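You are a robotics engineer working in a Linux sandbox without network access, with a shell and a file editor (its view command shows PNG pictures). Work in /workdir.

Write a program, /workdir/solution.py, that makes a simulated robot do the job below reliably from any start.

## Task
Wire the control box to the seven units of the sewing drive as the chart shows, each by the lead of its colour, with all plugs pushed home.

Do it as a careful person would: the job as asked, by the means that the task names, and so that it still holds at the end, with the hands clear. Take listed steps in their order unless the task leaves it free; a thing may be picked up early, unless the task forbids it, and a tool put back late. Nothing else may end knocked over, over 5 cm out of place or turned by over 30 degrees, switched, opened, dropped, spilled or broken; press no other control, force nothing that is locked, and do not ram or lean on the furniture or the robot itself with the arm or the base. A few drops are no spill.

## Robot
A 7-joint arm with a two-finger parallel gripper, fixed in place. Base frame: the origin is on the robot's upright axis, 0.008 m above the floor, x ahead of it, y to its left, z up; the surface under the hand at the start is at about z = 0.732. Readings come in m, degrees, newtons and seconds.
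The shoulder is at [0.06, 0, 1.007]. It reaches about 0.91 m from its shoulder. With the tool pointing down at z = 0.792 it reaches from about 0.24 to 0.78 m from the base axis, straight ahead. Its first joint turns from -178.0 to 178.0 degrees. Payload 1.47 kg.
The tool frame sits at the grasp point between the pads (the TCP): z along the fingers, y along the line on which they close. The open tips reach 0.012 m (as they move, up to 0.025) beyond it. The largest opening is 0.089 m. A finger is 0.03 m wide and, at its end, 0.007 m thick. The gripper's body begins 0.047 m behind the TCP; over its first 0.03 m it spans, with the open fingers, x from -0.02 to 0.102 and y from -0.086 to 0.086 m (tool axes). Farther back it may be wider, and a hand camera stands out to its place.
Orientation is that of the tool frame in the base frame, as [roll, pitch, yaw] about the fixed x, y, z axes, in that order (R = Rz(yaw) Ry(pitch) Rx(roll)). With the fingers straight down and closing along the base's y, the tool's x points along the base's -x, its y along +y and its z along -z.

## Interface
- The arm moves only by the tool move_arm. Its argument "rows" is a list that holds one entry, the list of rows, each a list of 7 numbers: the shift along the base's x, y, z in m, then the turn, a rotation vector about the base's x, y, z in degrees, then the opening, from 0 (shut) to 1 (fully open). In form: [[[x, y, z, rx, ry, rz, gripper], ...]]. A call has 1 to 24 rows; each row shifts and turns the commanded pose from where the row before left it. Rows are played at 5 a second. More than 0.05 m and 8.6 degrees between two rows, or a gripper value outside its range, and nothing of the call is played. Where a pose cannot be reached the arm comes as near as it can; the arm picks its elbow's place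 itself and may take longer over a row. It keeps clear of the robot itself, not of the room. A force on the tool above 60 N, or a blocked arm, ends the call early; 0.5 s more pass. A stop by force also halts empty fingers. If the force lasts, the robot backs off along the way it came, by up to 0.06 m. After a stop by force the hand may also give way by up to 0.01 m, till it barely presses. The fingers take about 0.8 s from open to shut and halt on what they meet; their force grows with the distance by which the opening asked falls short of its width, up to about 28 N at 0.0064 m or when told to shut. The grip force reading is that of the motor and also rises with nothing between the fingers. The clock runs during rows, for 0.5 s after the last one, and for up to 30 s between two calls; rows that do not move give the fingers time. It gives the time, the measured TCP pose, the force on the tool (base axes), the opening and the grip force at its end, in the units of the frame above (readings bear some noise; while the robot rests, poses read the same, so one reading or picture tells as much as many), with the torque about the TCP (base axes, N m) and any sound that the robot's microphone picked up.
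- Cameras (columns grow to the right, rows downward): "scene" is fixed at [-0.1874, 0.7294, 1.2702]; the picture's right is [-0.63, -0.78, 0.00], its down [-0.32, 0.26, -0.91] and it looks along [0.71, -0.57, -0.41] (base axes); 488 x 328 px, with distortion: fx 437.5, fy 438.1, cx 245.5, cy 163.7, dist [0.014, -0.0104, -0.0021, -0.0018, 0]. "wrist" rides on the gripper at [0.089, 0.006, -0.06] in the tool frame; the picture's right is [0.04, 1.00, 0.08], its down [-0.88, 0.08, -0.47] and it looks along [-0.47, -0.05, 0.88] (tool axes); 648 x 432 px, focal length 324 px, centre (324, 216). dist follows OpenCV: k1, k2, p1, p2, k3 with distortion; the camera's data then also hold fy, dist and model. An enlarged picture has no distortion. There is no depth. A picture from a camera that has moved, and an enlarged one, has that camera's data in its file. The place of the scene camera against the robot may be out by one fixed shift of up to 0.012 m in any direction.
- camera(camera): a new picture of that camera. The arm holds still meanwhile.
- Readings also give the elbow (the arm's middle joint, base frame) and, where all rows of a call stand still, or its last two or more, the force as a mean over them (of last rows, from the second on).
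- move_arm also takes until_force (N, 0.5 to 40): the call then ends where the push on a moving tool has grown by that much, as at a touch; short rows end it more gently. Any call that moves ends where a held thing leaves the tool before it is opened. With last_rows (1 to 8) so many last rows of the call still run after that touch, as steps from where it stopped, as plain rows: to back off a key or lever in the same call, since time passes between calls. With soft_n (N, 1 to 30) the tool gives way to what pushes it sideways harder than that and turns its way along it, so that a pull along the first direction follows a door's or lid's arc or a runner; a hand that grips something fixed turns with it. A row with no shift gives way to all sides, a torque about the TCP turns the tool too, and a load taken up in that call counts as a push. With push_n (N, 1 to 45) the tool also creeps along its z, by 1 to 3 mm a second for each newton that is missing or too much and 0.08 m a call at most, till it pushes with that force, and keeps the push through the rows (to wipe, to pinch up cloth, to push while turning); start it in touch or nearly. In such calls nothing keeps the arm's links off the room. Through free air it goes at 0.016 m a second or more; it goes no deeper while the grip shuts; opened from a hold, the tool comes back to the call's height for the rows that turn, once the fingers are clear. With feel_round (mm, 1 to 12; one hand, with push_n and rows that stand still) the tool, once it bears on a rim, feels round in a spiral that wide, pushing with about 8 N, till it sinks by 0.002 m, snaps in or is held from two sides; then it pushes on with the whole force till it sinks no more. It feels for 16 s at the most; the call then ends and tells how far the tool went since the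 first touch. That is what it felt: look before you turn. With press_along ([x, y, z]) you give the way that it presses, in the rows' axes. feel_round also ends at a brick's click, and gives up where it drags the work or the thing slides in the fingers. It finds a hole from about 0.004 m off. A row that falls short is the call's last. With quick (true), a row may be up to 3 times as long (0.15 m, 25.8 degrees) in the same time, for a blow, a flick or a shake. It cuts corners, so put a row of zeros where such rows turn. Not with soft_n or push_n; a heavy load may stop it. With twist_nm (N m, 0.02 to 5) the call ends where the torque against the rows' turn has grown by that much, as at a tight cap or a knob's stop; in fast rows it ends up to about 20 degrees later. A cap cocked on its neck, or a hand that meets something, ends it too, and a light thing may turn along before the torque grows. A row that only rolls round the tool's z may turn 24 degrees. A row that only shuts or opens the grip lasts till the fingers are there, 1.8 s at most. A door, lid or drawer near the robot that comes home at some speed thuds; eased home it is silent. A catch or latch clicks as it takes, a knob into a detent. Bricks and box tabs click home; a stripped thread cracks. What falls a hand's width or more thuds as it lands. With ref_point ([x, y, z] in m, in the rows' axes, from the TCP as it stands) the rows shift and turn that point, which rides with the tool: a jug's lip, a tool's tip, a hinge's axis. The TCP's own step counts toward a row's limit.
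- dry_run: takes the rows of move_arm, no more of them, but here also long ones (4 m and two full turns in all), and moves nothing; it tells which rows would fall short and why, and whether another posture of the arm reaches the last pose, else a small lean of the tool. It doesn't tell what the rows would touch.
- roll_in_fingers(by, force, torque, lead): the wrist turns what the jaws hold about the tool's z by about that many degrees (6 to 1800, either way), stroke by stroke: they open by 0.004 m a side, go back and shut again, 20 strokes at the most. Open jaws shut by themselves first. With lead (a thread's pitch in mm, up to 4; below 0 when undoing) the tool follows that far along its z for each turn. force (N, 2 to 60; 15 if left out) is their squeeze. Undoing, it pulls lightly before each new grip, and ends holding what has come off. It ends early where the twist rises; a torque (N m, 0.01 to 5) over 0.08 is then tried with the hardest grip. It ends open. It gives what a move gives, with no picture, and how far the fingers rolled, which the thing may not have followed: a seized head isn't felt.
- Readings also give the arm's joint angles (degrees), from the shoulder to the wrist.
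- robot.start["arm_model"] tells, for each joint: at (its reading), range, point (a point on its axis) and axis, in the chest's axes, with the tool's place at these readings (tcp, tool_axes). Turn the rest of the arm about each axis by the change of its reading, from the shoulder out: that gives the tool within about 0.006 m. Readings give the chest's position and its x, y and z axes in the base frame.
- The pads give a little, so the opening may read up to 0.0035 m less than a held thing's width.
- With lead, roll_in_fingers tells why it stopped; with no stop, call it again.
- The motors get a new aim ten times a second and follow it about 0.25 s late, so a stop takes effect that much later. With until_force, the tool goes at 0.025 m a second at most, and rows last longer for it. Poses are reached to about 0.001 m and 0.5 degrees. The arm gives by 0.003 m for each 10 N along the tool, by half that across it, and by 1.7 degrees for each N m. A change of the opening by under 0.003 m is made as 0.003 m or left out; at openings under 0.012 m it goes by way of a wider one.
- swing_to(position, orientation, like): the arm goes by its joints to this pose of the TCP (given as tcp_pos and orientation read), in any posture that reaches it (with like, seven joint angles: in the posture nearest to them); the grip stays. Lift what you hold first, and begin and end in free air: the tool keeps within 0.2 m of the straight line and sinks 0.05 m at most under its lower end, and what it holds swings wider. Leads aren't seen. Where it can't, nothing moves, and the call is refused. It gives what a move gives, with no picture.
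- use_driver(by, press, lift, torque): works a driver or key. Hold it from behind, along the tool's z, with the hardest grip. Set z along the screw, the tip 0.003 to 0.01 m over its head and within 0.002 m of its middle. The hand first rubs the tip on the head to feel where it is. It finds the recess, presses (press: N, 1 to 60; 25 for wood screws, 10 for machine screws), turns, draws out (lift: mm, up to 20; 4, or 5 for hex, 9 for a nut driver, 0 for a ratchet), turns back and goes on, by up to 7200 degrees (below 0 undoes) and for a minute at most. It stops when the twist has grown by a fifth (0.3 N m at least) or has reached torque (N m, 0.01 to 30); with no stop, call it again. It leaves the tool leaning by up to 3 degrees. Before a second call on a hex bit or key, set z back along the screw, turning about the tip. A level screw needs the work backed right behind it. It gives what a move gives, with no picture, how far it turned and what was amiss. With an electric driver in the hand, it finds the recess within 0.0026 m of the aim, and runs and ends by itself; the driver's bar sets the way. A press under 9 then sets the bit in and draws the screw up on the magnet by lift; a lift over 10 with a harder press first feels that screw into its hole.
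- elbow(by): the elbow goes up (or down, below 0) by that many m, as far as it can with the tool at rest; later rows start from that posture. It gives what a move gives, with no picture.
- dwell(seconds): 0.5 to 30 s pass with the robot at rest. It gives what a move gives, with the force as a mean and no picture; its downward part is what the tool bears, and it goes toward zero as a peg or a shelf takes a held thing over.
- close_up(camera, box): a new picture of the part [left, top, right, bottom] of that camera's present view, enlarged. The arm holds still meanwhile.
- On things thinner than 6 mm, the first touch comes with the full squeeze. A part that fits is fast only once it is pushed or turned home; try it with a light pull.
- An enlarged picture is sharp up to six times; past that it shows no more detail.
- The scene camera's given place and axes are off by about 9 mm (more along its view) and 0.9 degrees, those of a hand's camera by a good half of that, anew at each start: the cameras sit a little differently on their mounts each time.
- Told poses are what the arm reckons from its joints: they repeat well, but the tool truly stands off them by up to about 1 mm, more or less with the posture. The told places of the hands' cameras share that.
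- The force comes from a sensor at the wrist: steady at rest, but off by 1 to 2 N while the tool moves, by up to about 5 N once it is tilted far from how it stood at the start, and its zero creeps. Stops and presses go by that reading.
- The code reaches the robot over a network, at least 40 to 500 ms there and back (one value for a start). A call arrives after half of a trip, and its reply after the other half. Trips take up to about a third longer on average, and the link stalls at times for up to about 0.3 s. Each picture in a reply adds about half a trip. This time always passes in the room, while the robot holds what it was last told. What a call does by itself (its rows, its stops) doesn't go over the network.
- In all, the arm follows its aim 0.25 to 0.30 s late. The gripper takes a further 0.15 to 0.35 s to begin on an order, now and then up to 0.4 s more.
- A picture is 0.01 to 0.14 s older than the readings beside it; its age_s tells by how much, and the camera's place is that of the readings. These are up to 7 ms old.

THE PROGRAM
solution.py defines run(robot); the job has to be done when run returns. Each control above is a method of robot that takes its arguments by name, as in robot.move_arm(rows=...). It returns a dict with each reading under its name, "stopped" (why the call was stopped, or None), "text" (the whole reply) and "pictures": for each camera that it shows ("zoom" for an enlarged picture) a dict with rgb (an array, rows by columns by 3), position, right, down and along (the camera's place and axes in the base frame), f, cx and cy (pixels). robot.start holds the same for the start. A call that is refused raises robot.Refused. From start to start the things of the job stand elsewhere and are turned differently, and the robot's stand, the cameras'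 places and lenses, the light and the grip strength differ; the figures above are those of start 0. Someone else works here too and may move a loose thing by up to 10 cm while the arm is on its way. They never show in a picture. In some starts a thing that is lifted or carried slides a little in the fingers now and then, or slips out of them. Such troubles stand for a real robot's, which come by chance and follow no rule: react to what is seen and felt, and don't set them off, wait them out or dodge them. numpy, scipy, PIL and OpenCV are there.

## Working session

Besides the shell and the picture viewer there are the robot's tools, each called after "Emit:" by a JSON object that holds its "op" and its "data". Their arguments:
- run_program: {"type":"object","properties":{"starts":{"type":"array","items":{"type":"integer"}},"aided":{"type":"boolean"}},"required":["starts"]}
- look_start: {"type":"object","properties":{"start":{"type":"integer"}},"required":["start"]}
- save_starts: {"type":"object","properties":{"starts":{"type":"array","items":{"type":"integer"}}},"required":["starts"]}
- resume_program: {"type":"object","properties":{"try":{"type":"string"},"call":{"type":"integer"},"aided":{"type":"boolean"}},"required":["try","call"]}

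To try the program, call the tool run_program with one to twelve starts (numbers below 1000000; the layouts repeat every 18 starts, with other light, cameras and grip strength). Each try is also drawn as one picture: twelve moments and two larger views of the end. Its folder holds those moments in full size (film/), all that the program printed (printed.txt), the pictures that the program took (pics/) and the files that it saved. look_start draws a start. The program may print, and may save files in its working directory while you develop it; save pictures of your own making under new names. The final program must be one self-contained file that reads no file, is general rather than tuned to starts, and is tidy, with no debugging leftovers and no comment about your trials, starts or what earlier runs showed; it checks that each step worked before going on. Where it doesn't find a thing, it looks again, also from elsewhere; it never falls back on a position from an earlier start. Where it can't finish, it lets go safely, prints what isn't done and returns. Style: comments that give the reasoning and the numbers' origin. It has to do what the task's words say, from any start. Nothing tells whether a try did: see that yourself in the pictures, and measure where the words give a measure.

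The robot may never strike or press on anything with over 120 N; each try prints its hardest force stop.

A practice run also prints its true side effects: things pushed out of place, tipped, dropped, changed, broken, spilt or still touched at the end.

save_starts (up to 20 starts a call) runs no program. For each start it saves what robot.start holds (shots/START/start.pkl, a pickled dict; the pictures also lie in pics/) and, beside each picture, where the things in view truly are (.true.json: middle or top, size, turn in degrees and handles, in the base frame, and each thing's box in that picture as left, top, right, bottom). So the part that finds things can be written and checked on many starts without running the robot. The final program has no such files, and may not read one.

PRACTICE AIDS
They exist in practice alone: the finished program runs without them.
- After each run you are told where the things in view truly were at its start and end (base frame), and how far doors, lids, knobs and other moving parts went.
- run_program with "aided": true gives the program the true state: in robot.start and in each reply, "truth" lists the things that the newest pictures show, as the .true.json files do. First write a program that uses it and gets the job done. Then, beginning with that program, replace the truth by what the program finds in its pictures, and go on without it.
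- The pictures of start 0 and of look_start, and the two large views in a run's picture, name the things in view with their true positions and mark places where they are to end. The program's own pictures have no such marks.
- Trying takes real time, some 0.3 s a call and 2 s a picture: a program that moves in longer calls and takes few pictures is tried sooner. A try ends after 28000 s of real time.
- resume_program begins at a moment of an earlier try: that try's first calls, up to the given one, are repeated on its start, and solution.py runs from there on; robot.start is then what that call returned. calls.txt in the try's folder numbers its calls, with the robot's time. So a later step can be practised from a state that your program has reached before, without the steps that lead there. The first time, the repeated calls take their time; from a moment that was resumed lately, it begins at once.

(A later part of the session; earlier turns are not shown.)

```bash
cd /workdir && cat src/d_survey.py
```

```text
class Trouble(Exception):
    """Something that the job cannot go on without was not found."""


class Socket:
    def __init__(self, name, place, colour, kind, outward):
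        self.name, self.place, self.colour, self.kind = name, place, colour, kind
        self.outward = outward   # 1 to the left of the arm's shoulder, -1 to its right
        self.mate, self.filled, self.half_in = None, False, None
        self.misses = self.waits = self.doubts = self.turns = 0


class Bench:
    """The row of sockets. Bench coordinates run from port 4: to the left, out from the faces, up from the top."""

    def __init__(self, ports, others=()):
        ends = others if len(others) > 1 else ports
        self.left = unit((ends[0] - ends[-1]) * (1, 1, 0))
        self.inward = np.cross(self.left, UP)
        self.facing = bearing(self.inward)
        # Housings and plugs vary in size together. Their measures are given for ports 34.4 mm apart.
        self.size = float(np.clip(np.linalg.norm(ports[0] - ports[-1]) / (6 * 0.0344), 0.93, 1.07))
        self.socket_height = 0.0435 * self.size
        self.origin = ports.mean(0) - UP * self.socket_height
        self.basis = np.stack([self.left, -self.inward, UP])
        self.depth = 0.25   # out to the front edge, till that has been seen
        self.plugged = []   # how far to the left the sockets are that have a plug in

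    def at(self, *where):
        return self.origin + np.stack(np.broadcast_arrays(*where), -1) @ self.basis

    def locate(self, points):
        return (points - self.origin) @ self.basis.T

    def find_edge(self, views):
        """The front edge is the one change of colour that runs the whole length of the bench. A median wipes out the cords."""
        out = np.arange(0.2, 0.5, 0.001)
        grid = self.at(np.arange(-0.4, 0.4, 0.004)[None], out[:, None], 0)
        steps = []
        for view in views:
            picture, shown = np.log(ndimage.median_filter(view.sample(grid), (31, 1, 1)) + 8.0), view.shows(grid, 3)
            steps.append(np.ma.array(np.linalg.norm(picture[4:] - picture[:-4], axis=2), mask=~(shown[4:] & shown[:-4])))
        steps = np.ma.hstack(steps)
        self.depth = float(out[2 + np.argmax(np.ma.median(steps, axis=1).filled(0) * (steps.count(1) > 100))])


class Survey:
    """Finds the box and the units, and measures how the hand's camera really sits on its mount."""

    def __init__(self, arm):
        self.arm = arm
        # The faces are seen with the camera on the robot's side of the hand, which is the wrist's limit
        # either way round. The survey starts near the nearer limit and ends near the other.
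        self.way = 1 if arm.side > bearing(arm.place) else -1
        self.shots, self.charts = [], []
        self.bench = self.landmarks = self.wiring = None

    def shoot(self, target, distance, twist, pitch, zoom):
        self.arm.aim_camera(target, distance, twist, pitch)
        view = self.arm.look(target, zoom)
        view.marks, view.areas = dark_marks(view, np.linalg.norm(target - view.place))
        view.pairs = np.zeros(0, int), np.zeros(0, int)
        self.shots.append(view)
        return view

    def find_box_roughly(self):
        view, first = self.arm.first_view, bearing(self.arm.place)
        height = 0.81   # of the digits, on a bench about 0.735 high
        for step in (0, 35, -35, 70, -70, 18, -18, 52, -52, None):
            marks, _ = dark_marks(view, 0.38)
            rows = rows_of_seven(view, marks, height)
            if rows:
                row = np.mean([view.on_plane(marks[r], UP * height) for r in rows], 0)
                self.bench = Bench(row - UP * 0.025)
                return
            if step is not None:
                self.arm.aim_camera(heading(first + step) * 0.64 + UP * 0.78, 0.42, self.way * 160, 40)
                view = self.arm.look()
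        raise Trouble("the control box was not found")

    def face_box(self, way, wanted):
        """Pictures that show the sockets and both rows of digits. Far and near ones together give the scale."""
        for distance, twist, pitch in ((0.36, 160, 45), (0.24, 160, 48), (0.3, 145, 40), (0.27, 165, 52), (0.38, 140, 50), (0.32, 165, 38)):
            middle = self.bench.at(0, 0, 0.06)
            view = self.shoot(middle, distance, way * twist, pitch, distance / 0.22)
            rows = rows_of_seven(view, view.marks, middle[2])
            rows.sort(key=lambda row: -self.bench.locate(view.on_plane(view.marks[row], middle))[:, 1].mean())
            log("box rows", len(rows))  # DEV
            if len(rows) == 3:
                view.pairs = np.arange(21), np.concatenate(rows)
                if self.landmarks is None:
                    # First guess: the three rows at their usual heights over the bench.
                    self.landmarks = np.vstack([view.on_plane(view.marks[row], self.bench.at(0, 0, up)) for row, up in zip(rows, (0.043, 0.067, 0.081))])
                    self.bench = Bench(self.landmarks[:7])
                wanted -= 1
                if wanted == 0:
                    return
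        raise Trouble("the control box's ports were not made out")

    def circle_box(self):
        """Look at the box's top with the hand turned all ways: the mount's error turns with it, the box does not."""
        top, wanted = self.landmarks[17], 3
        for twist, distance in ((70, 0.28), (0, 0.17), (-70, 0.28), (-45, 0.3), (0, 0.24), (45, 0.3)):
            view = self.shoot(top + heading(bearing(top) + self.way * twist) * abs(twist) * 4e-4, distance, self.way * twist, None, 1.05)
            rows = rows_of_seven(view, view.marks, top[2])
            misses = [np.linalg.norm(view.on_plane(view.marks[row], top).mean(0) - top) for row in rows]
            log("circle", np.array(misses))  # DEV
            if min(misses, default=1.0) < 0.045:
                view.pairs = np.arange(14, 21), rows[np.argmin(misses)]
                wanted -= 1
                if wanted == 0:
                    return
        raise Trouble("the camera could not be checked against the control box")

    def pair_by_place(self, gate):
        for view in self.shots:
            miss = np.linalg.norm(view.pixel(self.landmarks)[:, None] - view.marks[None], axis=2)
            reach = gate * view.f / np.linalg.norm(self.landmarks - view.place, axis=1)
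            on_top = (np.arange(len(self.landmarks)) // 7) == 2
            faced = (self.bench.locate(view.place)[1] > 0.05) | on_top
            near = np.flatnonzero(faced & (miss.min(1, initial=1e9) < reach))
            view.pairs = near, np.array([miss[k].argmin() for k in near], int)

    def adjust(self, top=None):
        """Fit the mount's error and the landmarks to all pictures, and to the bench's height once that is felt."""
        def misfit(x):
            points, parts = x[6:].reshape(-1, 3), []
            for view in self.shots:
                seen, marks = points[view.pairs[0]], view.marks[view.pairs[1]]
                parts.append((view.correct(x[:6]).pixel(seen) - marks) / view.f * np.linalg.norm(seen - view.place, axis=1)[:, None])
            # All sockets stand in one level line, to about half a millimetre.
            sockets = self.bench.locate(np.vstack([points[:7], points[21:]]))
            _, out, up = (sockets - sockets.mean(0)).T
            line = np.concatenate([up, out - np.polyval(np.polyfit(sockets[:, 0], out, 1), sockets[:, 0])])
            if top is not None:
                line = np.append(line, 4 * (points[:7, 2].mean() - top - self.bench.socket_height))
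            # Errors in units of the arm's own scatter, 0.2 mm, and weak ties to the values so far.
            return np.concatenate([np.vstack(parts).ravel() / 2e-4, line / 3e-4, x[:6] / 0.01, (points - self.landmarks).ravel() / 0.03])

        fit = least_squares(misfit, np.concatenate([self.arm.fix, self.landmarks.ravel()]), x_scale=1e-3, ftol=1e-5)
        fit = least_squares(misfit, fit.x, loss="soft_l1", x_scale=1e-3, ftol=1e-5)
        self.arm.fix, self.landmarks = fit.x[:6], fit.x[6:].reshape(-1, 3)
        log("adjust", [len(v.pairs[0]) for v in self.shots], self.arm.fix * 1e3, float(np.sqrt(np.mean(fit.fun ** 2))))  # DEV
        for view in self.shots + self.charts:
            view.correct(self.arm.fix)
        self.bench = Bench(self.landmarks[:7], self.landmarks[21:])

    def face_area(self, view, index, place):
        """The true area of a mark on a front face."""
        ray = view.ray(view.marks[index])
        return view.areas[index] * (np.linalg.norm(place - view.place) / view.f) ** 2 * (ray @ view.axes[:, 2]) ** 3 / abs(ray @ self.bench.inward)

    def unit_holes(self):
        """Marks beside the box that two pictures both put at the sockets' height and in the line of the faces."""
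        level = self.landmarks[:7].mean(0)
        found = []
        for view in self.shots:
            places = view.on_plane(view.marks, level)
            left, out, _ = self.bench.locate(places).T
            frontal = view.ray(view.marks) @ self.bench.inward > 0.4
            for k in np.flatnonzero(frontal & (np.abs(out) < 0.008) & (np.abs(left) > 0.14) & (np.abs(left) < 0.6)):
                if 7e-6 < self.face_area(view, k, places[k]) < 170e-6:
                    found.append((view, places[k]))
        holes = []
        for view, place in found:
            same = [p for v, p in found if np.linalg.norm(p - place) < 0.0018]
            if len(same) >= 2:
                holes.append((len(same), np.mean(same, 0)))
        kept = []
        for _, place in sorted(holes, key=lambda hole: -hole[0]):
            if all(np.linalg.norm(place - other) > 0.04 for other in kept):
                kept.append(place)
        return sorted(kept, key=lambda place: -self.bench.locate(place)[0])

    def shoot_units(self, way, pitch=46, farther=0.0):
        """Two pictures of the units on one side of the box (1 for the left, -1 for the right)."""
        for left, distance, zoom, more in ((0.27, 0.33, 1.35, -4), (0.31, 0.25, 1.05, 4)):
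            target = self.bench.at(way * (left + farther), 0, 0.045)
            # The camera's tilt, turned sideways, makes up for the angle between the arm and the faces.
            aslant = np.clip(way * wrap(bearing(target) - self.bench.facing), 15, 45)
            self.shoot(target, distance, way * (180 - aslant), pitch + more, zoom)

    def shoot_chart(self, way, distance=0.42, pitch=52):
        middle = self.bench.at(0, -0.2, 0.15)
        self.arm.aim_camera(middle, distance, way * 160, pitch)
        self.charts.append(self.arm.look(middle, distance / 0.3))

    def sightings(self, place):
        """The pictures that show a mark at this place on a front face, the most telling first."""
        seen = []
        for view in self.shots:
            miss = np.linalg.norm(view.marks - view.pixel(place), axis=1)
            detail = view.f / np.linalg.norm(place - view.place)
            square_on = unit(place - view.place) @ self.bench.inward
            if square_on > 0.4 and miss.min(initial=1e9) < 0.001 * detail:
                seen.append((detail * square_on, view, self.face_area(view, miss.argmin(), place)))
        return sorted(seen, key=lambda s: -s[0])

    def hole_area(self, place):
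        return float(np.median([area for _, _, area in self.sightings(place)[:3]] or [np.nan]))

    def label(self, place):
        """The print over a socket, square on, at half a millimetre a pixel. None if no picture has all of it."""
        grid = place - np.arange(-0.032, 0.032, 0.0005)[None, :, None] * self.bench.left + np.arange(0.034, 0.009, -0.0005)[:, None, None] * UP
        return next((darkness(view.sample(grid), 5) for _, view, _ in self.sightings(place) if view.shows(grid).all()), None)

    def read_chart(self):
        """For each port, its lead's colour and the landmark of its unit's socket. None unless the reading is sure."""
        labels = {k: self.label(self.landmarks[k]) for k in range(21, len(self.landmarks))}
        units = [k for k, label in labels.items() if label is not None]
        for chart in self.charts[::-1] if len(units) >= 7 else ():
            rows = chart_rows(chart, self.bench)
            if rows:
                alike = np.array([[likeness(word, labels[k]) for k in units] for _, word in rows])
                lines, picks = linear_sum_assignment(-alike)
                log("chart", [name for name, _ in rows], picks, alike[lines, picks].round(2))  # DEV
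                # The same word scores about 0.9 and another one under 0.7. Six sure names leave the seventh.
                if np.sum(alike[lines, picks] > 0.75) >= (6 if len(units) == 7 else 7):
                    return [(colour, units[pick]) for (colour, _), pick in zip(rows, picks)]
        return None

    def run(self):
        self.find_box_roughly()
        self.face_box(self.way, 2)
        self.shoot_chart(self.way)
        self.shoot_units(self.way)
        self.circle_box()
        self.face_box(-self.way, 1)
        self.shoot_units(-self.way)
        self.adjust()
        self.pair_by_place(0.0025)
        self.adjust()
        for again in ((40, 0.06, 0.45), (52, -0.04, 0.38), (44, 0.12, 0.42), None):
            self.landmarks = np.vstack([self.landmarks[:21], *self.unit_holes()])
            self.pair_by_place(0.0015)
            self.adjust()
            self.wiring = self.read_chart()
            if self.wiring:
                dump("survey", (self.shots, self.charts, self.landmarks, self.bench))  # DEV
                return
            if again:
                pitch, farther, distance = again
                for way in (self.way, -self.way):
                    self.shoot_units(way, pitch, farther)
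                    self.shoot_chart(way, distance, pitch + 8)
        raise Trouble("the chart could not be matched with the units' labels")

    def sockets(self):
        """The fourteen sockets, two by two."""
        sockets = []
        for port, (colour, other) in enumerate(self.wiring):
            # The three kinds of hole measure about 14, 29 and 115 square millimetres.
            area = np.nanmean([self.hole_area(self.landmarks[k]) for k in (port, other)])
            kind = "jack" if area < 21e-6 else "barrel" if area < 58e-6 else "flat"
            for name, place in ((f"port {port + 1}", self.landmarks[port]), (f"the unit for port {port + 1}", self.landmarks[other])):
                sockets.append(Socket(name, place, colour, kind, np.sign((place - self.arm.shoulder) @ self.bench.left)))
            sockets[-1].mate, sockets[-2].mate = sockets[-2:]
        return sockets
```

```bash
cd /workdir && cat src/e_leads.py src/f_grasp.py src/f_hold.py
```

```text
# The plugs as close pictures measure them. The body: length, width and height.
BODIES = {"flat": (0.0255, 0.0142, 0.0115), "jack": (0.028, 0.0114, 0.0114), "barrel": (0.028, 0.0114, 0.0114)}
# The pin: length, width and height, then the width and height of its tip, to which it tapers over the length NOSE.
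PINS = {"flat": (0.0126, 0.0114, 0.0072, 0.0103, 0.003), "jack": (0.0131, 0.0033, 0.0033, 0.002, 0.002), "barrel": (0.0087, 0.0052, 0.0052, 0.0031, 0.0031)}
NOSE = 0.0021


class Plug:
    """A plug that lies loose: the middle of its body, and the bearing that its pin points to.

    A twist in the cord can hold a flat plug rolled on to a corner or on to its narrow side.
    """

    def __init__(self, colour, kind, size, roll=0):
        self.colour, self.kind, self.size, self.roll = colour, kind, size, roll
        self.length, self.width, self.height = size * np.abs(turn((1, 0, 0), roll)) @ BODIES[kind]
        self.pin = size * PINS[kind][0]

    def at(self, middle, pointing, score=0.0):
        plug = Plug(self.colour, self.kind, self.size, self.roll)
        plug.middle, plug.pointing, plug.score = middle, pointing, score
        plug.ahead, plug.across = heading(pointing), heading(pointing + 90)
        plug.shoulder = middle + plug.ahead * 0.014 * self.size
        return plug

    def laid_flat(self):
        return Plug(self.colour, self.kind, self.size).at(self.middle, self.pointing, self.score)


class Palette:
    """What the colours look like in this room."""

    def __init__(self, bench, views):
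        self.hues, self.grey = dict(HUES), 0.0
        tints = [self.tint(view, bench)[0] for view in views]
        face = bench.at(np.linspace(-0.1, 0.1, 30)[None], 0, np.array([[0.015], [0.025]]))
        samples = np.concatenate([view.sample(face, np.dstack([t.real, t.imag]))[view.shows(face, 2)] for view, t in zip(views, tints)])
        self.grey = complex(*np.median(samples, 0))
        vivid = np.concatenate([t[(np.abs(t) > 0.55) & self.tint(view, bench)[2]] for view, t in zip(views, tints)])
        hues = np.degrees(np.angle(vivid))
        for _ in range(4):
            nearest = self.nearest(hues)
            for k, (name, hue) in enumerate(self.hues.items()):
                if np.sum(nearest == k) > 50:
                    self.hues[name] = hue + float(np.median(wrap(hues[nearest == k] - hue)))

    def nearest(self, hues):
        table = np.abs(wrap(np.arange(360.0)[:, None] - list(self.hues.values()))).argmin(1)
        return table[np.round(hues).astype(int) % 360]

    @staticmethod
    def tint(view, bench):
        """Saturation and hue as one complex number, the picture divided by the bench's colour, and where the bench is."""
        pixels = np.stack(np.meshgrid(*(np.arange(n) + 0.5 for n in view.size)), -1)
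        left, out, _ = np.moveaxis(bench.locate(view.on_plane(pixels, bench.origin)), -1, 0)
        rgb = cv2.GaussianBlur(view.rgb.astype(np.float32), (0, 0), 0.7) + 1.0
        top = (out > 0) & (out < bench.depth) & (np.abs(left) < 0.6) & (view.ray(pixels)[..., 2] < 0)
        usual = np.percentile(rgb[top].max(1), 70) if top.any() else 255.0
        top &= rgb.max(2) > 0.4 * usual   # the fingers are black
        scaled = rgb / (np.median(rgb[top], 0) if top.any() else usual)
        hue, saturation, value = np.moveaxis(cv2.cvtColor(scaled.astype(np.float32), cv2.COLOR_RGB2HSV), -1, 0)
        return (saturation * np.clip(value / 0.15 - 1.6, 0, 1) * np.exp(1j * np.radians(hue))).astype(np.complex64), scaled, top


class Scene:
    """A picture of the bench, sorted into one map for each lead's colour."""

    def __init__(self, view, bench, palette):
        self.view, self.bench = view, bench
        self.scale = view.f / np.linalg.norm(view.on_plane(view.size / 2, bench.origin) - view.place)   # pixels a metre
        tint, scaled, self.top = palette.tint(view, bench)
        # Gloss, metal and the grey housings all lie between the bench's colour and grey.
        paler = np.clip((tint * np.conj(palette.grey)).real / max(abs(palette.grey) ** 2, 1e-6), 0, 1) * palette.grey
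        vivid = np.clip((np.abs(tint - paler) - 0.13) / 0.22, 0, 1).astype(np.float32)
        nearest = palette.nearest(np.degrees(np.angle(tint)))
        self.maps = {name: vivid * (nearest == k) for k, name in enumerate(palette.hues)}
        self.vivid = vivid
        self.hidden = cv2.dilate(cv2.morphologyEx((scaled.max(2) < 0.36).astype(np.float32), cv2.MORPH_OPEN, disc(0.004 * self.scale)), disc(2))
        # White stands out best in blue. It is judged against the bench close by, which has glare and shadows.
        light = np.log(scaled[..., 2]).astype(np.float32)
        bare = cv2.erode((self.top & (vivid < 0.2)).astype(np.float32), disc(2))
        small, weight = (cv2.resize(image, None, fx=500 / self.scale, fy=500 / self.scale, interpolation=cv2.INTER_AREA) for image in (light * bare, bare))
        round_about = cv2.GaussianBlur(small, (0, 0), 8) / (cv2.GaussianBlur(weight, (0, 0), 8) + 1e-4)
        ground = cv2.medianBlur(np.clip((small + (1 - weight) * round_about) * 100 + 150, 0, 255).astype(np.uint8), 21)
        ground = cv2.resize(cv2.GaussianBlur(ground.astype(np.float32), (0, 0), 2), tuple(view.size)) / 100 - 1.5
        self.maps["white"] = np.clip((light - ground) / 0.2, -0.6, 2.0) * (1 - vivid) * (1 - self.hidden)

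    def fit(self, plug, turns, alongs, asides, gap=0.0008):
        """The plug, turned and shifted by those of the given amounts that lay its outline best on the edges of its colour."""
        colour, kind, middle, length, width, height = plug.colour, plug.kind, plug.middle, plug.length, plug.width, plug.height
        pointings, along, aside = (a.ravel() for a in np.meshgrid(plug.pointing + np.array(turns), alongs, asides, indexing="ij"))
        ahead = heading(pointings)
        across = np.cross(UP, ahead)
        middles = middle + along[:, None] * ahead + aside[:, None] * across
        # Seen aslant, the body covers more of the bench.
        slant = (middle - self.view.place) / (self.view.place - middle)[2]
        half_length = length / 2 + 0.4 * height * np.abs(ahead @ slant)
        square = kind == "flat" and plug.roll % 90 == 0
        half_width = width / 2 + height / 2 * np.abs(across @ slant) if square else width / 2 * np.hypot(1, across @ slant)
        # Outline points: shares of the half length and width, metres to add to them, the outward normal.
        outline = [(x, y, 0, 0, 0, y) for x in np.linspace(-0.8, 0.8, 6) for y in (-1, 1)]
        outline += [(x, y * 0.75, 0, 0, x, 0) for x in (-1, 1, 1) for y in (-1, 1)]
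        outline += [(-1, 0, -back, y * half, 0, y) for back, half in ((0.003, 0.0034), (0.007, 0.0028), (0.012, 0.0023)) for y in (-1, 1)]
        x, y, more_x, more_y, normal_x, normal_y = np.array(outline).T
        x, y = x * half_length[:, None] + more_x, y * half_width[:, None] + more_y
        gap = max(gap, 1.3 / self.scale)
        inner, outer = (self.view.sample(middles[:, None] + (x + way * gap * normal_x)[..., None] * ahead[:, None]
                                         + (y + way * gap * normal_y)[..., None] * across[:, None], self.maps[colour]) for way in (-1, 1))
        steps = 1.25 * (inner - outer) / np.sqrt(0.56 + (inner - outer) ** 2)
        # A cord can match one flank, but not both.
        scores = steps.mean(1) - 0.4 * np.abs(steps[:, 0:12:2].mean(1) - steps[:, 1:12:2].mean(1))
        if colour == "white":
            scores -= self.view.sample(middles[:, None] + np.linspace(-0.01, 0.01, 5)[:, None] * ahead[:, None], self.vivid).mean(1)
        best = scores.argmax()
        return plug.at(middles[best], float(pointings[best]), float(scores[best]))

    def plugs(self, colour, kind):
        """The plugs of a colour that lie on the bench, the plainest first."""
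        # Blurred by 3.5 mm, a body keeps nine tenths of its colour and a cord less than half.
        blurred = cv2.GaussianBlur(np.minimum(self.maps[colour], 1.0), (0, 0), 0.0035 * self.scale)
        if colour == "white":   # in glare it is no lighter than the bench, only lighter than its own shadow
            blurred = 1.2 * blurred - cv2.GaussianBlur(blurred, (0, 0), 0.005 * self.scale) + 0.42 - self.vivid
        peaks = (blurred == cv2.dilate(blurred, np.ones((int(0.008 * self.scale) | 1,) * 2))) & (blurred > 0.5)
        rows, columns = np.nonzero(peaks)
        places = self.view.on_plane(np.stack([columns, rows], 1) + 0.5, self.bench.at(0, 0, 0.006))
        left, out, _ = self.bench.locate(places).T
        usable = np.flatnonzero((out > 0) & (out < self.bench.depth + 0.012) & (np.abs(left) < 0.62))
        found, tried = [], []
        for k in usable[np.argsort(-blurred[rows, columns][usable])]:
            if len(tried) < 40 and all(np.linalg.norm(places[k] - other) > 0.008 for other in tried):
                tried.append(places[k])
                for roll in (0, 20, 90) if kind == "flat" else (0,):
                    plug = Plug(colour, kind, self.bench.size, roll).at(places[k], 0.0)
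                    plug = self.fit(plug, np.arange(0, 360, 10), np.linspace(-0.009, 0.009, 7), np.linspace(-0.002, 0.002, 5), 0.0016)
                    if plug.score > 0.25:
                        steps = np.linspace(-1, 1, 5)
                        plug = self.fit(plug, np.concatenate([6 * steps, 180 + 6 * steps]), np.linspace(-0.007, 0.007, 15), 0.001 * steps, 0.001)
                        found.append(self.fit(plug, 2 * steps, 0.0007 * steps, 0.0004 * steps))
        kept = []
        for plug in sorted(found, key=lambda plug: -plug.score):
            spine = plug.middle + np.linspace(-0.022, 0.018, 12)[None, :, None] * plug.ahead
            whole = self.view.shows(spine, 0.006 * self.scale).all() and self.view.sample(spine, self.hidden).max() < 0.5
            if whole and all(np.linalg.norm(plug.middle - other.middle) > 0.016 for other in kept):
                kept.append(plug)
        return kept


class Layout:
    """Where the leads lie: a map of the bench for each colour, at a millimetre a pixel."""

    HALF = 0.65

    def __init__(self, bench):
        self.bench = bench
        self.grid = bench.at(np.arange(-self.HALF, self.HALF, 0.001)[None], np.arange(0.0, bench.depth + 0.01, 0.001)[:, None], 0.003)
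        self.maps = {colour: np.zeros(self.grid.shape[:2], np.float32) for colour in (*HUES, "white")}
        self.detail, self.bodies = np.zeros(self.grid.shape[:2]), {}

    def add(self, scene, newer=False):
        view = scene.view
        detail = view.shows(self.grid, 3) * (view.sample(self.grid, scene.hidden) < 0.5) / np.linalg.norm(self.grid - view.place, axis=2)
        better = detail > (0 if newer else self.detail)
        self.detail[better] = detail[better]
        for colour, layer in self.maps.items():
            seen = view.sample(self.grid, scene.maps[colour].astype(np.float32))
            if colour == "white":   # a white cord has darker bench on both sides, a patch of glare has not
                seen = 1.5 * cv2.morphologyEx(cv2.GaussianBlur(seen, (0, 0), 0.8), cv2.MORPH_TOPHAT, disc(8)) - 0.45
                seen -= cv2.dilate(view.sample(self.grid, scene.vivid), disc(2))
            seen[int(self.bench.depth * 1000) - 2:] = 0   # the floor
            layer[better] = np.clip(seen, 0, 1)[better]
            # The thick parts are plugs. Their pins have no colour, so each is lengthened by a pin at both ends.
            self.bodies[colour] = cv2.morphologyEx((layer > 0.5).astype(np.uint8), cv2.MORPH_OPEN, disc(4))
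            for contour in cv2.findContours(self.bodies[colour], cv2.RETR_EXTERNAL, cv2.CHAIN_APPROX_SIMPLE)[0]:
                centre, sides, angle = cv2.minAreaRect(contour)
                if max(sides) > 18:
                    corners = cv2.boxPoints((centre, [side + 22 if side == max(sides) else side / 2 for side in sides], angle))
                    cv2.fillConvexPoly(self.bodies[colour], corners.round().astype(np.int32), 1)

    def cells(self, points):
        left, out, _ = np.moveaxis(self.bench.locate(points), -1, 0)
        return (np.clip(np.round(out * 1000), 0, self.grid.shape[0] - 1).astype(int),
                np.clip(np.round((left + self.HALF) * 1000), 0, self.grid.shape[1] - 1).astype(int))

    def taken(self, but=None):
        """Where anything lies, but for the lead of one colour."""
        return (sum(layer for colour, layer in self.maps.items() if colour != but) > 0.5).astype(np.uint8)

    def room(self, but=None):
        """The distance from each place to the nearest lead."""
        return cv2.distanceTransform(1 - cv2.morphologyEx(self.taken(but), cv2.MORPH_OPEN, np.ones((2, 2))), cv2.DIST_L2, 3) * 0.001

    def far_end(self, colour, start):
        """Where a lead is last seen, going along it from near `start`, and its bearing there. None if it is not seen."""
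        seen = cv2.morphologyEx((self.maps[colour] > 0.5).astype(np.uint8), cv2.MORPH_OPEN, np.ones((2, 2)))
        _, pieces = cv2.connectedComponents(seen)
        points = self.grid[::2, ::2][((seen > 0) & (np.bincount(pieces.ravel())[pieces] > 60))[::2, ::2]]
        if len(points) < 40:
            return None
        # Jumps of up to 7 cm bridge other leads that lie along it, but cost more than keeping to the cord.
        gaps = np.linalg.norm(points[:, None] - points, axis=2)
        ways = dijkstra(gaps ** 1.2 * (gaps < 0.07), indices=np.linalg.norm(points - start, axis=1).argmin())
        end = points[np.where(np.isfinite(ways), ways, 0).argmax()]
        return end, bearing(end - points[np.linalg.norm(points - end, axis=1) < 0.03].mean(0))

    def follow(self, plug):
        """Points 5 mm apart along a plug's cord, each with its bearing toward the plug and whether it is seen.

        Many paths grow side by side. They gain on the cord, lose on the bare bench and in bends, and pass free under other leads.
        """
        own, other = (cv2.GaussianBlur(layer.astype(np.float32), (0, 0), 1.2) for layer in (self.maps[plug.colour], self.taken(plug.colour)))
        gain = np.maximum(1.5 * own, 0.5 * np.maximum(other, self.detail == 0)) - 0.5
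        gain[0] = -0.1   # this row stands for all that is behind the faces
        paths = (plug.middle - plug.ahead * (plug.length / 2 + 0.008))[None, None]
        ways, totals, turns = np.array([plug.pointing + 180]), np.zeros(1), np.arange(-32, 33, 8)
        best_total, best = 0.0, paths[0]
        for _ in range(80):
            parents = np.repeat(np.arange(len(ways)), len(turns))
            ways = (ways[:, None] + turns).ravel()
            ends = paths[parents, -1] + 0.005 * heading(ways)
            totals = (totals[:, None] - 0.6 * (turns / 32) ** 2).ravel() + gain[self.cells(ends)]
            order = np.argsort(-totals)
            _, distinct = np.unique(np.round(np.column_stack([ends[:, :2] / 0.003, ways / 16]))[order], axis=0, return_index=True)
            kept = order[np.sort(distinct)[:200]]
            paths, ways, totals = np.concatenate([paths[parents[kept]], ends[kept, None]], 1), ways[kept], totals[kept]
            if totals[0] > best_total:
                best_total, best = totals[0], paths[0]
        return [(best[k], bearing(best[max(k - 2, 0)] - best[k + 2]), own[self.cells(best[k])] > 0.4) for k in range(1, len(best) - 2)]


TIP = 0.0249      # how far the finger tips reach beyond the TCP at narrow openings
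CORNER = np.array([0.015, 0.0, TIP])   # their corner on the camera's side
LEAST_PITCH = 7   # while plugging in, the camera is over the housing: this lifts it clear of the lamp's neck
CORD = 0.0045     # a cord's thickness
SLACK = 0.42      # how far apart a lead's ends may be taken: its cord is about 0.47 long


def hand_outline(opening):
    """Points on the outside of the fingers, their knuckles and the gripper's body up to the wrist, in the tool frame."""
    half = opening / 2
    # Half the size along x and y, and the height over the tips.
    profile = np.array([(0.015, half + 0.007, 0), (0.015, half + 0.014, 0.012), (0.015, half + 0.014, 0.048), (0.008, 0.046, 0.06),
                        (0.008, 0.06, 0.067), (0.008, 0.06, 0.072), (0.028, 0.042, 0.072), (0.028, 0.042, 0.15), (0.05, 0.05, 0.2), (0.05, 0.05, 0.3)])
    x, y, height = np.concatenate([np.linspace(a, b, 8) for a, b in zip(profile, profile[1:])]).T
    return np.concatenate([np.stack([i * x, j * y, TIP - height], 1) for i in (-1, -0.33, 0.33, 1) for j in (-1, -0.33, 0.33, 1)])


class Grasp:
    """The hand with its fingers down on the bench, on either side of a point on the axis of a plug or a cord."""

    def __init__(self, bench, point, side, width, pitch=0.0, roll=0.0):
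        self.bench, self.point, self.side, self.width, self.pitch, self.roll = bench, point, side, width, pitch, roll
        self.lean = leaning(pitch, roll)
        self.axes = hand_axes(side, self.lean)
        self.way_in = turn(heading(side), roll) @ -UP
        self.opening = width + 0.007
        self.place = self.place_at(self.opening)

    def place_at(self, opening):
        """Where the TCP is when the lowest corner of the fingers, open that far, meets the bench."""
        rise = 0.015 * abs(self.axes[2, 0]) + (opening / 2 + 0.007) * abs(self.axes[2, 1])
        tips = self.point + self.way_in * (self.bench.origin[2] + rise - self.point[2]) / self.way_in[2]
        return tips - TIP * self.axes[:, 2]

    def possible(self, arm):
        """Whether the arm gets there, with the hand clear of the housings (0.081 high) and of the lamp and the chart behind them."""
        if abs(wrap(self.side - bearing(self.place))) > 168:
            return False
        if min(arm.spare_reach(self.place - self.way_in * lift, self.axes) for lift in (0, 0.04)) < 0.005:
            return False
        left, out, up = self.bench.locate(self.place + hand_outline(self.opening) @ self.axes.T).T
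        # A plug in its socket stands out 0.045 with its sleeve.
        if any(np.any((np.abs(left - plugged) < 0.007) & (out < 0.048) & (up < 0.052)) for plugged in self.bench.plugged):
            return False
        return out[up < 0.083].min() > 0.002 and out[up < 0.2].min() > -0.05 and out.min() > -0.15

    def clutter(self, layout, colour):
        """The square millimetres of leads that the fingers would come down on, or sweep up as they close. Plugs count fourfold."""
        slope = np.radians(max(self.pitch, 1.0))
        heel = -0.015 * np.cos(slope)
        along = np.arange(heel - 0.002 - 0.005 * np.tan(slope), heel + min(0.032, 0.007 / np.tan(slope)), 0.001)
        aside = np.arange(0.0, self.opening / 2 + 0.0085, 0.001)
        aside = np.concatenate([aside, -aside[1:]])
        cells = layout.cells(self.point + along[:, None, None] * heading(self.side) + aside[:, None] * heading(self.side + 90))
        own = (layout.maps[colour][cells] > 0.5) & (np.abs(aside) > self.width / 2 + 0.004)
        other = sum(layer[cells] for name, layer in layout.maps.items() if name != colour) > 0.5
        bodies = sum(layer[cells] for name, layer in layout.bodies.items() if name != colour) > 0
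        return int(np.sum(own + np.maximum(other, 4 * bodies) * (np.abs(aside) > self.width / 2)))


def plug_grasp(bench, plug, pitch, roll=0.0):
    """The grip for plugging in: the fingers end 5.5 mm behind the plug's shoulder, so that they stay off the face."""
    return Grasp(bench, plug.shoulder - plug.ahead * (0.0055 + 0.015 * np.cos(np.radians(pitch))), plug.pointing, plug.width, pitch, roll)


def pitch_for(arm, bench, socket):
    """The least pitch of a grip on the bench with which the arm reaches the socket. None if there is none."""
    plug = Plug(socket.colour, socket.kind, bench.size).at(bench.at(0, 0.2, 0.006), 0.0)
    for pitch in range(LEAST_PITCH, 38, 3):
        grasp = plug_grasp(bench, plug, pitch)
        if Hold.from_bench(plug, grasp, grasp.place).seat(arm, bench, socket, 0.016):
            return pitch
    return None


def attitudes(pitches, most_roll):
    """Pairs of pitch and roll, the most upright first. Roll costs more, as it leaves a shallower grip."""
    return sorted(((pitch, roll) for pitch in pitches for roll in range(-most_roll, most_roll + 1, 4)), key=lambda a: abs(a[0]) + 2 * abs(a[1]))


class Hold:
    """How a plug sits between the fingers: its shoulder in the tool frame, and the hand's lean when the plug is level."""

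    def __init__(self, plug, shoulder, pitch, roll=0.0):
        self.plug, self.shoulder, self.pitch, self.roll = plug, shoulder, pitch, roll

    @classmethod
    def from_bench(cls, plug, grasp, place):
        """After a grasp with the TCP at this place. The fingers push the plug into their middle."""
        shoulder = np.array([*plug.shoulder[:2], grasp.bench.origin[2] + plug.height / 2]) - place
        closing = grasp.axes[:, 1]
        return cls(plug, grasp.axes.T @ (shoulder - plug.across * (shoulder @ closing) / (plug.across @ closing)), grasp.pitch)

    @classmethod
    def by_corner(cls, plug, behind, below, pitch, roll):
        """With the front corner of the finger tips that far behind the shoulder and below the plug's axis."""
        return cls(plug, CORNER + turn((0, -1, 0), pitch) @ (behind, 0, -below), pitch, roll)

    @property
    def ahead(self):
        return turn((0, -1, 0), self.pitch)[:, 0]

    @property
    def overhang(self):
        """How far the shoulder is ahead of the fingers."""
        return (self.shoulder - CORNER) @ self.ahead

    def seat(self, arm, bench, socket, spare=0.012):
        """The hand's place and roll with the plug home, or None if that is out of reach. A round plug may be rolled."""
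        for more in (0,) if self.plug.kind == "flat" else range(0, 31, 5):
            roll = self.roll + more * socket.outward
            axes = hand_axes(bench.facing, leaning(self.pitch, roll))
            if arm.spare_reach(socket.place - axes @ self.shoulder, axes) > spare:
                return socket.place - axes @ self.shoulder, roll
        return None

    def front_edges(self):
        """The edges of the pin and the shoulder that the camera sees, as short strokes: along, aside, up."""
        length, width, height, tip_width, tip_height = self.plug.size * np.array(PINS[self.plug.kind])

        def arc(along, diameter, reach, count):
            angles = np.radians(np.linspace(-reach, reach, count))
            return np.stack([along + 0 * angles, diameter / 2 * np.sin(angles), diameter / 2 * np.cos(angles)], 1)

        if self.plug.kind == "flat":
            top, creases = height / 2, ((0, height), (length - NOSE, height), (length, tip_height), (length, -tip_height))
            lines = [np.linspace((along, -0.4 * tip_width, up / 2), (along, 0.4 * tip_width, up / 2), 8) for along, up in creases]
        else:
            top, lines = 0.0, [arc(0, self.plug.width, 145, 24), arc(0, width, 80, 8), arc(length, tip_width, 180, 15)]
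        lines += [np.linspace((0.002, aside, top), (length - NOSE, aside, top), 6) for aside in (-width / 2, width / 2)]
        return np.concatenate([np.stack([line[:-1], line[1:]], 1) for line in lines])

    def measure(self, view, place, axes):
        """Fit those edges to a picture, as the plug may have lain aslant or slid. Returns whether they fit."""
        picture = cv2.GaussianBlur(np.log(view.rgb + np.float32(30)), (0, 0), 0.8)
        shoulder, across, edges = place + axes @ self.shoulder, axes[:, 1], self.front_edges()
        ray = unit(shoulder - view.place)
        slides = np.stack([np.cross(across, ray), across, ray])

        def scores(poses):
            pitch = np.radians(poses[:, 3:])
            ahead = np.cos(pitch) * axes[:, 0] + np.sin(pitch) * axes[:, 2]
            frames = turn((1, 0, 0), -self.roll) @ np.stack([ahead, across + 0 * ahead, np.cross(across, ahead)], 1)
            strokes = view.pixel((shoulder + poses[:, :3] @ slides)[:, None, None] + edges @ frames[:, None]) - 0.5
            normals = (strokes[:, :, 1] - strokes[:, :, 0])[..., ::-1] * (1, -1)
            normals *= 1.5 / np.linalg.norm(normals, axis=-1, keepdims=True)
            one, other = (cv2.remap(picture, (strokes.mean(2) + way * normals).astype(np.float32), None, cv2.INTER_LINEAR) for way in (-1, 1))
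            contrast = np.linalg.norm(one - other, axis=-1)
            return (contrast / (contrast + 0.15)).mean(1)

        def best_near(pose, steps, counts):
            poses = pose + np.stack(np.meshgrid(*(np.arange(-n, n + 1) * step for step, n in zip(steps, counts))), -1).reshape(-1, 4)
            return poses[scores(poses).argmax()]

        fits = []
        for farther in (-0.002, 0.001):
            pose = best_near(np.array([0, 0, farther, self.pitch]), (2e-4, 2.5e-4, 0, 2), (30, 3, 0, 13))
            for size in (1, 1, 0.5):
                pose = best_near(pose, size * np.array([8e-5, 8e-5, 1e-3, 1]), (2, 2, 2, 3))
            fits.append(pose)
        merits = scores(np.array(fits))
        pose = fits[merits.argmax()]
        log("held", self.plug.colour, pose[:3] * 1e3, pose[3] - self.pitch, float(merits.max()))  # DEV
        # The distance is too uncertain to use. Of all the slides that look alike, one along the plug is likeliest.
        self.shoulder, self.pitch = self.shoulder + self.ahead * pose[0] / (axes @ self.ahead @ slides[0]), pose[3]
        return merits.max() > 0.42
```

```bash
cd /workdir && cat src/g_hand.py
```

```text
MOST_PUSH = 37   # newtons: under a harder level push the wrist gives way


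class Hand:
    """The handwork: picking up, laying down and plugging in."""

    def __init__(self, arm, bench):
        self.arm, self.bench = arm, bench
        self.tug = 8   # the pull in newtons at which a lead counts as caught

    def take(self, grasp, leeway=0.0025, aim=0.0):
        """Lower the fingers round a thing to `aim` over the bench. They close if they get lower than `leeway`; returns whether they did."""
        arm = self.arm
        arm.move(grasp.place - grasp.way_in * 0.045 + UP * 0.03, grasp.side, grasp.lean, grasp.opening)
        arm.move(grasp.place - grasp.way_in * 0.045)
        arm.zero_force()
        arm.engaged = True
        for spreads in range(3):
            arm.move(grasp.place + grasp.way_in * (-aim or 0.004), until_force=3)
            height = (arm.place - grasp.place)[2]
            if not aim + 0.0022 < height < 0.009 or spreads == 2:
                break
            # A finger stands on another lead: draw that aside by opening, and come down anew.
            log("spread", height)  # DEV
            arm.shift(UP * (arm.force[2] - 2.5) * 0.0003)
            arm.grip(grasp.opening + 0.026 - 0.001 * min(abs(grasp.roll), 16))
            arm.shift(-grasp.way_in * 0.006)
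            arm.grip(grasp.opening)
        if height > leeway:
            log("take", grasp.pitch, grasp.roll, aim, "height", height, "width", 0, "wanted", grasp.width)  # DEV
            return False
        if abs(grasp.roll) > 10 and not aim:
            # The lower finger comes off the bench as it closes, so the hand can follow it down.
            arm.grip(grasp.width + 0.002)
            arm.shift(grasp.way_in * 0.004, until_force=3)
        if arm.reading["stopped"]:
            arm.ease()
            arm.shift(UP * 0.0004)
        arm.grip(0.0)
        log("take", grasp.pitch, grasp.roll, aim, "height", height, "width", arm.width, "wanted", grasp.width)  # DEV
        return True

    def holds(self, width):
        return abs(self.arm.width - width) < 0.001

    def let_go(self, opening, away=UP, height=0.135):
        """Open and rise. A loop of cord that hangs on a finger slides off once the hand is turned, high over its sockets."""
        arm = self.arm
        arm.grip(opening)
        arm.engaged = False
        free, way = arm.shift(away * 0.03, until_force=5), -np.copysign(1, arm.side - bearing(arm.aim))
        for _ in range(8):
            if not free:
                log("SNAG", arm.force)  # DEV
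                left, out, up = self.bench.locate(arm.aim + unit(arm.force * (1, 1, 0) + self.bench.inward) * 0.035)
                twist = np.clip(arm.side - bearing(arm.aim) + 50 * way * (up > 0.12), -165, 165)
                arm.ease()
                arm.move(self.bench.at(left, max(out, 0.08), up), bearing(arm.aim) + twist, until_force=8)
                height = 0.28
            place = np.array([*arm.aim[:2], self.bench.origin[2] + height])
            free = arm.move(arm.within_reach(place, arm.aim_axes), until_force=5)
            if free:
                break

    def get_clear(self, place, side, lean):
        """After a move that met something: go back the same way, lay down what is held, and rise."""
        arm = self.arm
        log("CAUGHT", arm.force)  # DEV
        arm.ease()
        arm.move(place, side, lean, until_force=10)
        if arm.opening == 0 and arm.width > 0.002:
            arm.move(np.array([*arm.aim[:2], self.bench.origin[2] + TIP]), until_force=3)
        self.let_go(0.04, height=0.28)

    def set_down(self, grasp, pivot, shift, turn_by):
        """Carry what was gripped over the other leads and lay it down. If it is caught, lay it half way back and return False."""
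        arm = self.arm
        start, side = arm.aim, arm.side
        end = pivot + shift + turn(UP, turn_by) @ (grasp.place - pivot)
        arm.shift(-grasp.way_in * 0.05, until_force=self.tug)
        free = arm.move(end + UP * 0.052, side + turn_by, until_force=self.tug)
        if not free:
            log("HELD FAST", arm.width)  # DEV
            end = np.array([*(arm.aim + start)[:2] / 2, end[2]])
            arm.move(end + UP * 0.052, (side + arm.side) / 2, until_force=self.tug + 4)
        arm.move(np.array([*end[:2], min(start[2], end[2] + 0.006) + 0.001]), until_force=3)
        self.let_go(grasp.opening + 0.004, height=0.135 if free else 0.28)
        return free

    def roll_over(self, first, last):
        """Roll a plug about its own axis, from the attitude of one grasp on its sleeve into that of another.

        The bends that its cord has taken would roll it back. Lifted high and laid down again, the cord takes new ones.
        """
        arm = self.arm
        if not (self.take(first, 0.004) and arm.width > 0.002 and arm.shift(UP * 0.025, until_force=self.tug)):
            self.let_go(first.opening, -first.way_in)
            return
        arm.move(last.place + UP * 0.025, lean=last.lean)
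        arm.zero_force()
        arm.move(arm.within_reach(last.place + UP * 0.25 - heading(last.side) * 0.06, last.axes), until_force=self.tug)
        arm.move(last.place + UP * 0.025, until_force=self.tug)
        arm.move(last.place, until_force=3)
        log("rolled", last.roll, (arm.place - last.place)[2], arm.width)  # DEV
        self.let_go(last.opening, -last.way_in)

    def put_back(self, hold):
        """Draw the plug back from the faces and lay it down."""
        arm = self.arm
        left, out, _ = self.bench.locate(arm.aim)
        if out < 0.07:
            arm.shift(-self.bench.inward * 0.03, until_force=30)
        arm.ease()
        if arm.width > 0.002:
            lean = leaning(np.clip(hold.pitch, 0, 35), hold.roll)
            low = arm.within_reach(self.bench.at(left, max(out, 0.12), TIP - 0.002), hand_axes(arm.side), 0.03)
            arm.move(low + UP * 0.055, lean=lean, until_force=8)
            arm.move(np.array([*arm.aim[:2], low[2]]), until_force=3)
            arm.shift(UP * 0.002)
        self.let_go(0.025)

    def press(self, home, force, least_gap):
        """Push toward `home` in small steps. Returns whether the plug stood the force before the gap had closed so far.

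        The arm sags sideways as it pushes, which would cock the plug in the fingers. So each step also gives
        way to the force from the side, which would also jam the pin in its hole.
        """
        arm, inward = self.arm, self.bench.inward
        line, stalled, snapped = arm.place, 0, "snap" in arm.heard
        prof = []  # DEV
        for _ in range(45):
            strayed = arm.place - line
            aside = arm.force * 0.00035 - (strayed - np.clip(strayed, -0.003, 0.003))
            if not arm.shift(inward * min(0.0015, (force + arm.force @ inward) * 0.0004) + aside - inward * (aside @ inward)):
                return True
            push = -arm.force @ inward
            prof.append("%.1f:%.0f(%.0f,%.0f)%s" % ((home - arm.place) @ inward * 1e3, push, arm.force @ self.bench.left, arm.force[2], "S" * ("snap" in arm.heard)))  # DEV
            if "snap" in arm.heard and not snapped:   # the catch takes a millimetre or two short of the stop
                force, snapped = min(force, push + 8), True
            stalled = stalled + 1 if push > force - 2 else 0
            if stalled >= (1 if snapped else 3) or (home - arm.place) @ inward < least_gap:
                break
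        log("profile", *prof, ((arm.place - home) @ self.bench.basis.T * 1e3).round(1))  # DEV
        return stalled > 0

    def carry(self, place, lean):
        """Bring the plug there, pointing at the faces. If a loop catches on it, try again high up, where that slides off."""
        arm = self.arm
        start, side = arm.aim, arm.side
        if arm.move(place, self.bench.facing, lean, until_force=self.tug) or arm.width < 0.005:
            return arm.width >= 0.005
        log("CARRY HIGH", arm.width, arm.force)  # DEV
        arm.move((start + arm.aim) / 2, (side + arm.side) / 2, until_force=self.tug + 4)
        arm.move(arm.within_reach(arm.aim + UP * 0.13, arm.aim_axes), until_force=5)
        above = arm.within_reach(np.array([*place[:2], arm.aim[2]]), hand_axes(self.bench.facing, lean))
        return arm.move(above, self.bench.facing, lean, until_force=self.tug) and arm.move(place, until_force=self.tug)

    def offer(self, hold, socket):
        """Bring the plug to the socket and start its pin in the hole. Returns the hand's place for having it home, or None."""
        arm, inward, pin, width = self.arm, self.bench.inward, hold.plug.pin, self.arm.width
        home, roll = hold.seat(arm, self.bench, socket) or hold.seat(arm, self.bench, socket, -1.0)
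        log("plug in", socket.name, socket.colour, hold.shoulder, hold.pitch, roll)  # DEV
        arm.engaged = False
        if not self.carry(home - inward * 0.055 + UP * 0.027, leaning(hold.pitch, roll)) or not self.holds(width):
            log("CARRY FAILED", arm.width, arm.reading["stopped"])  # DEV
            return None
        view = arm.look(arm.place + arm.axes @ hold.shoulder, 4)
        dump(f"hand{arm.reading['time']:06.0f}", (view, arm.place, arm.axes, hold.shoulder, hold.ahead, hold.plug, socket.name))  # DEV
        if not hold.measure(view, arm.place, arm.axes) or hold.pitch < -1:
            return None
        hold.pitch = max(hold.pitch, LEAST_PITCH - 3)   # the hole forgives a few degrees
        seat = hold.seat(arm, self.bench, socket) or hold.seat(arm, self.bench, socket, 0.004)
        if seat is None:
            return None
        home, roll = seat
        start = home - inward * (pin + 0.003)
        arm.move(start + UP * 0.015, lean=leaning(hold.pitch, roll))
        arm.move(start - inward * 0.001)
        arm.move(start)
        arm.zero_force()
        arm.engaged, arm.heard = True, ""
        # The pin's tapered nose finds the hole from 1.4 mm off. If it lands on the face instead, try round about.
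        for left, up in ((0, 0), (0, 1), (0, -1), (1, 0), (-1, 0), (0, 2), (0, -2), (1, 1), (-1, 1), (1, -1), (-1, -1), (0, 3), (0, -3)):
            if left or up:
                arm.shift(-inward * 0.008)
                arm.move(start + 0.0018 * (left * self.bench.left + up * UP))
            # A pin in a tight hole goes deeper under a firmer push; one on the face does not.
            if not self.press(home, 6, pin - 0.003) or not self.press(arm.place, 15, -0.0009):
                return home if self.holds(width) else None
        return None

    def regrip(self, hold, new, opening, closing=0.0):
        """Change the grip on a plug whose pin is far enough in to bear it."""
        arm = self.arm
        arm.ease()
        shoulder = arm.place + arm.axes @ hold.shoulder
        lean = leaning(new.pitch, new.roll)
        arm.grip(opening)
        arm.move(shoulder - hand_axes(self.bench.facing, lean) @ new.shoulder, self.bench.facing, lean, step=0.008)
        arm.grip(closing)
        log("regrip", arm.width, arm.force)  # DEV
        return new

    def lean_at(self, hold, station, socket):
        """Get a leaning grip on a flat plug, for a socket that is otherwise out of reach.

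        The bench leaves the fingers no room for that, so the plug is stuck half way into a nearer
        socket and taken anew across its corners, which lie about 35 degrees from level.
        """
        home = self.offer(hold, station)
        if home is None:
            return None
        self.press(home, 7, 0.005)
        hold = self.regrip(hold, Hold.by_corner(hold.plug, 0.005, 0, 22, 33 * socket.outward), 0.023)
        self.arm.shift(-self.bench.inward * 0.04, step=0.003)
        self.arm.shift(UP * 0.03 - self.bench.inward * 0.02)
        return hold if self.arm.width > hold.plug.width else None

    def push_from_behind(self, hold, socket, opening):
        """For a plug that slides in the fingers before it is home: close them behind its body and push on that."""
        arm, plug = self.arm, hold.plug
        log("REAR PUSH")  # DEV
        # How far it has slid is not known, so take it to be hardly in, and feel forward for the body.
        gap = (socket.place - arm.place - arm.axes @ hold.shoulder) @ self.bench.inward
        hold.shoulder = hold.shoulder + hold.ahead * (gap - plug.pin + 0.001)
        behind = Hold.by_corner(plug, 0.028 * plug.size, 0.0025, hold.pitch, -np.degrees(np.arcsin(arm.aim_axes[2, 1])))
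        self.regrip(hold, behind, opening, 0.008)
        home = socket.place - arm.aim_axes @ behind.shoulder
        self.press(home, 5, -0.004)
        arm.grip(0.0)
        self.press(home, 20 if "snap" in arm.heard else MOST_PUSH, -0.005)
        arm.ease()

    def push_home(self, hold, socket):
        """Put the held plug into the socket, push it till it snaps in, and let go. Returns whether it did."""
        arm, opening = self.arm, self.arm.width + 0.007
        home = self.offer(hold, socket)
        if home is None:
            self.put_back(hold)
            return False
        firm = self.press(home, MOST_PUSH, max(-0.003, 0.0015 - hold.overhang))
        arm.ease()
        if "snap" not in arm.heard:   # a plug that the grip holds askew snaps in as it is let go
            arm.grip(opening)
        if not (firm and "snap" in arm.heard):
            self.push_from_behind(hold, socket, opening)
        log("RESULT", socket.name, socket.colour, "snap" in arm.heard)  # DEV
        self.release(opening)
        return "snap" in arm.heard

    def release(self, opening):
        """Leave a plug in its socket, by a way that passes its neighbours and the housing."""
        fingers = self.arm.axes[:, 2]
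        self.let_go(opening, unit(UP - fingers) if abs(self.arm.axes[2, 1]) < 0.1 else -fingers)

    def plug_in(self, plug, grasp, socket, station):
        """Put the plug that has just been gripped into the socket, by way of a station if need be. Returns whether it snapped home."""
        arm, inward = self.arm, self.bench.inward
        hold = Hold.from_bench(plug, grasp, arm.place)
        arm.shift(-grasp.way_in * 0.06 - inward * max(0.0, 0.06 - self.bench.locate(arm.aim)[1]) * 0.5, until_force=self.tug)
        reaching = hold if station is socket else self.lean_at(hold, station, socket)
        if reaching is None:
            self.put_back(hold)
            return False
        return self.push_home(reaching, socket)

    def reseat(self, plug, socket):
        """Pull at a plug that may be only half in its socket, and plug it in anew if it comes. Returns whether it is home."""
        arm, opening = self.arm, plug.width + 0.009
        pitch = pitch_for(arm, self.bench, socket)
        hold = Hold.by_corner(plug, 0.0055, 0.003, pitch, 0.0) if pitch else Hold.by_corner(plug, 0.005, 0, 22, 33 * socket.outward)
        home, roll = hold.seat(arm, self.bench, socket) or hold.seat(arm, self.bench, socket, -1.0)
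        lean = leaning(hold.pitch, roll)
        place, axes = home + plug.shoulder - socket.place, hand_axes(self.bench.facing, lean)
        arm.travel(arm.within_reach(place + UP * 0.1, axes), self.bench.facing, lean, opening)
        arm.move(place - axes[:, 2] * 0.025)
        if arm.move(place, until_force=5):
            arm.engaged, arm.heard = True, ""
            arm.grip(0.0)
        width = arm.width
        log("RESEAT", arm.width, arm.force)  # DEV
        if not plug.width - 0.002 < width < plug.width + 0.005:
            self.release(opening)
            return False
        if arm.shift(-self.bench.inward * 0.028, until_force=20) and self.holds(width):
            return self.push_home(hold, socket)
        # It holds fast. A last push makes sure that this is not just a tight hole.
        arm.ease()
        self.push_from_behind(hold, socket, opening)
        self.release(opening)
        return True
```

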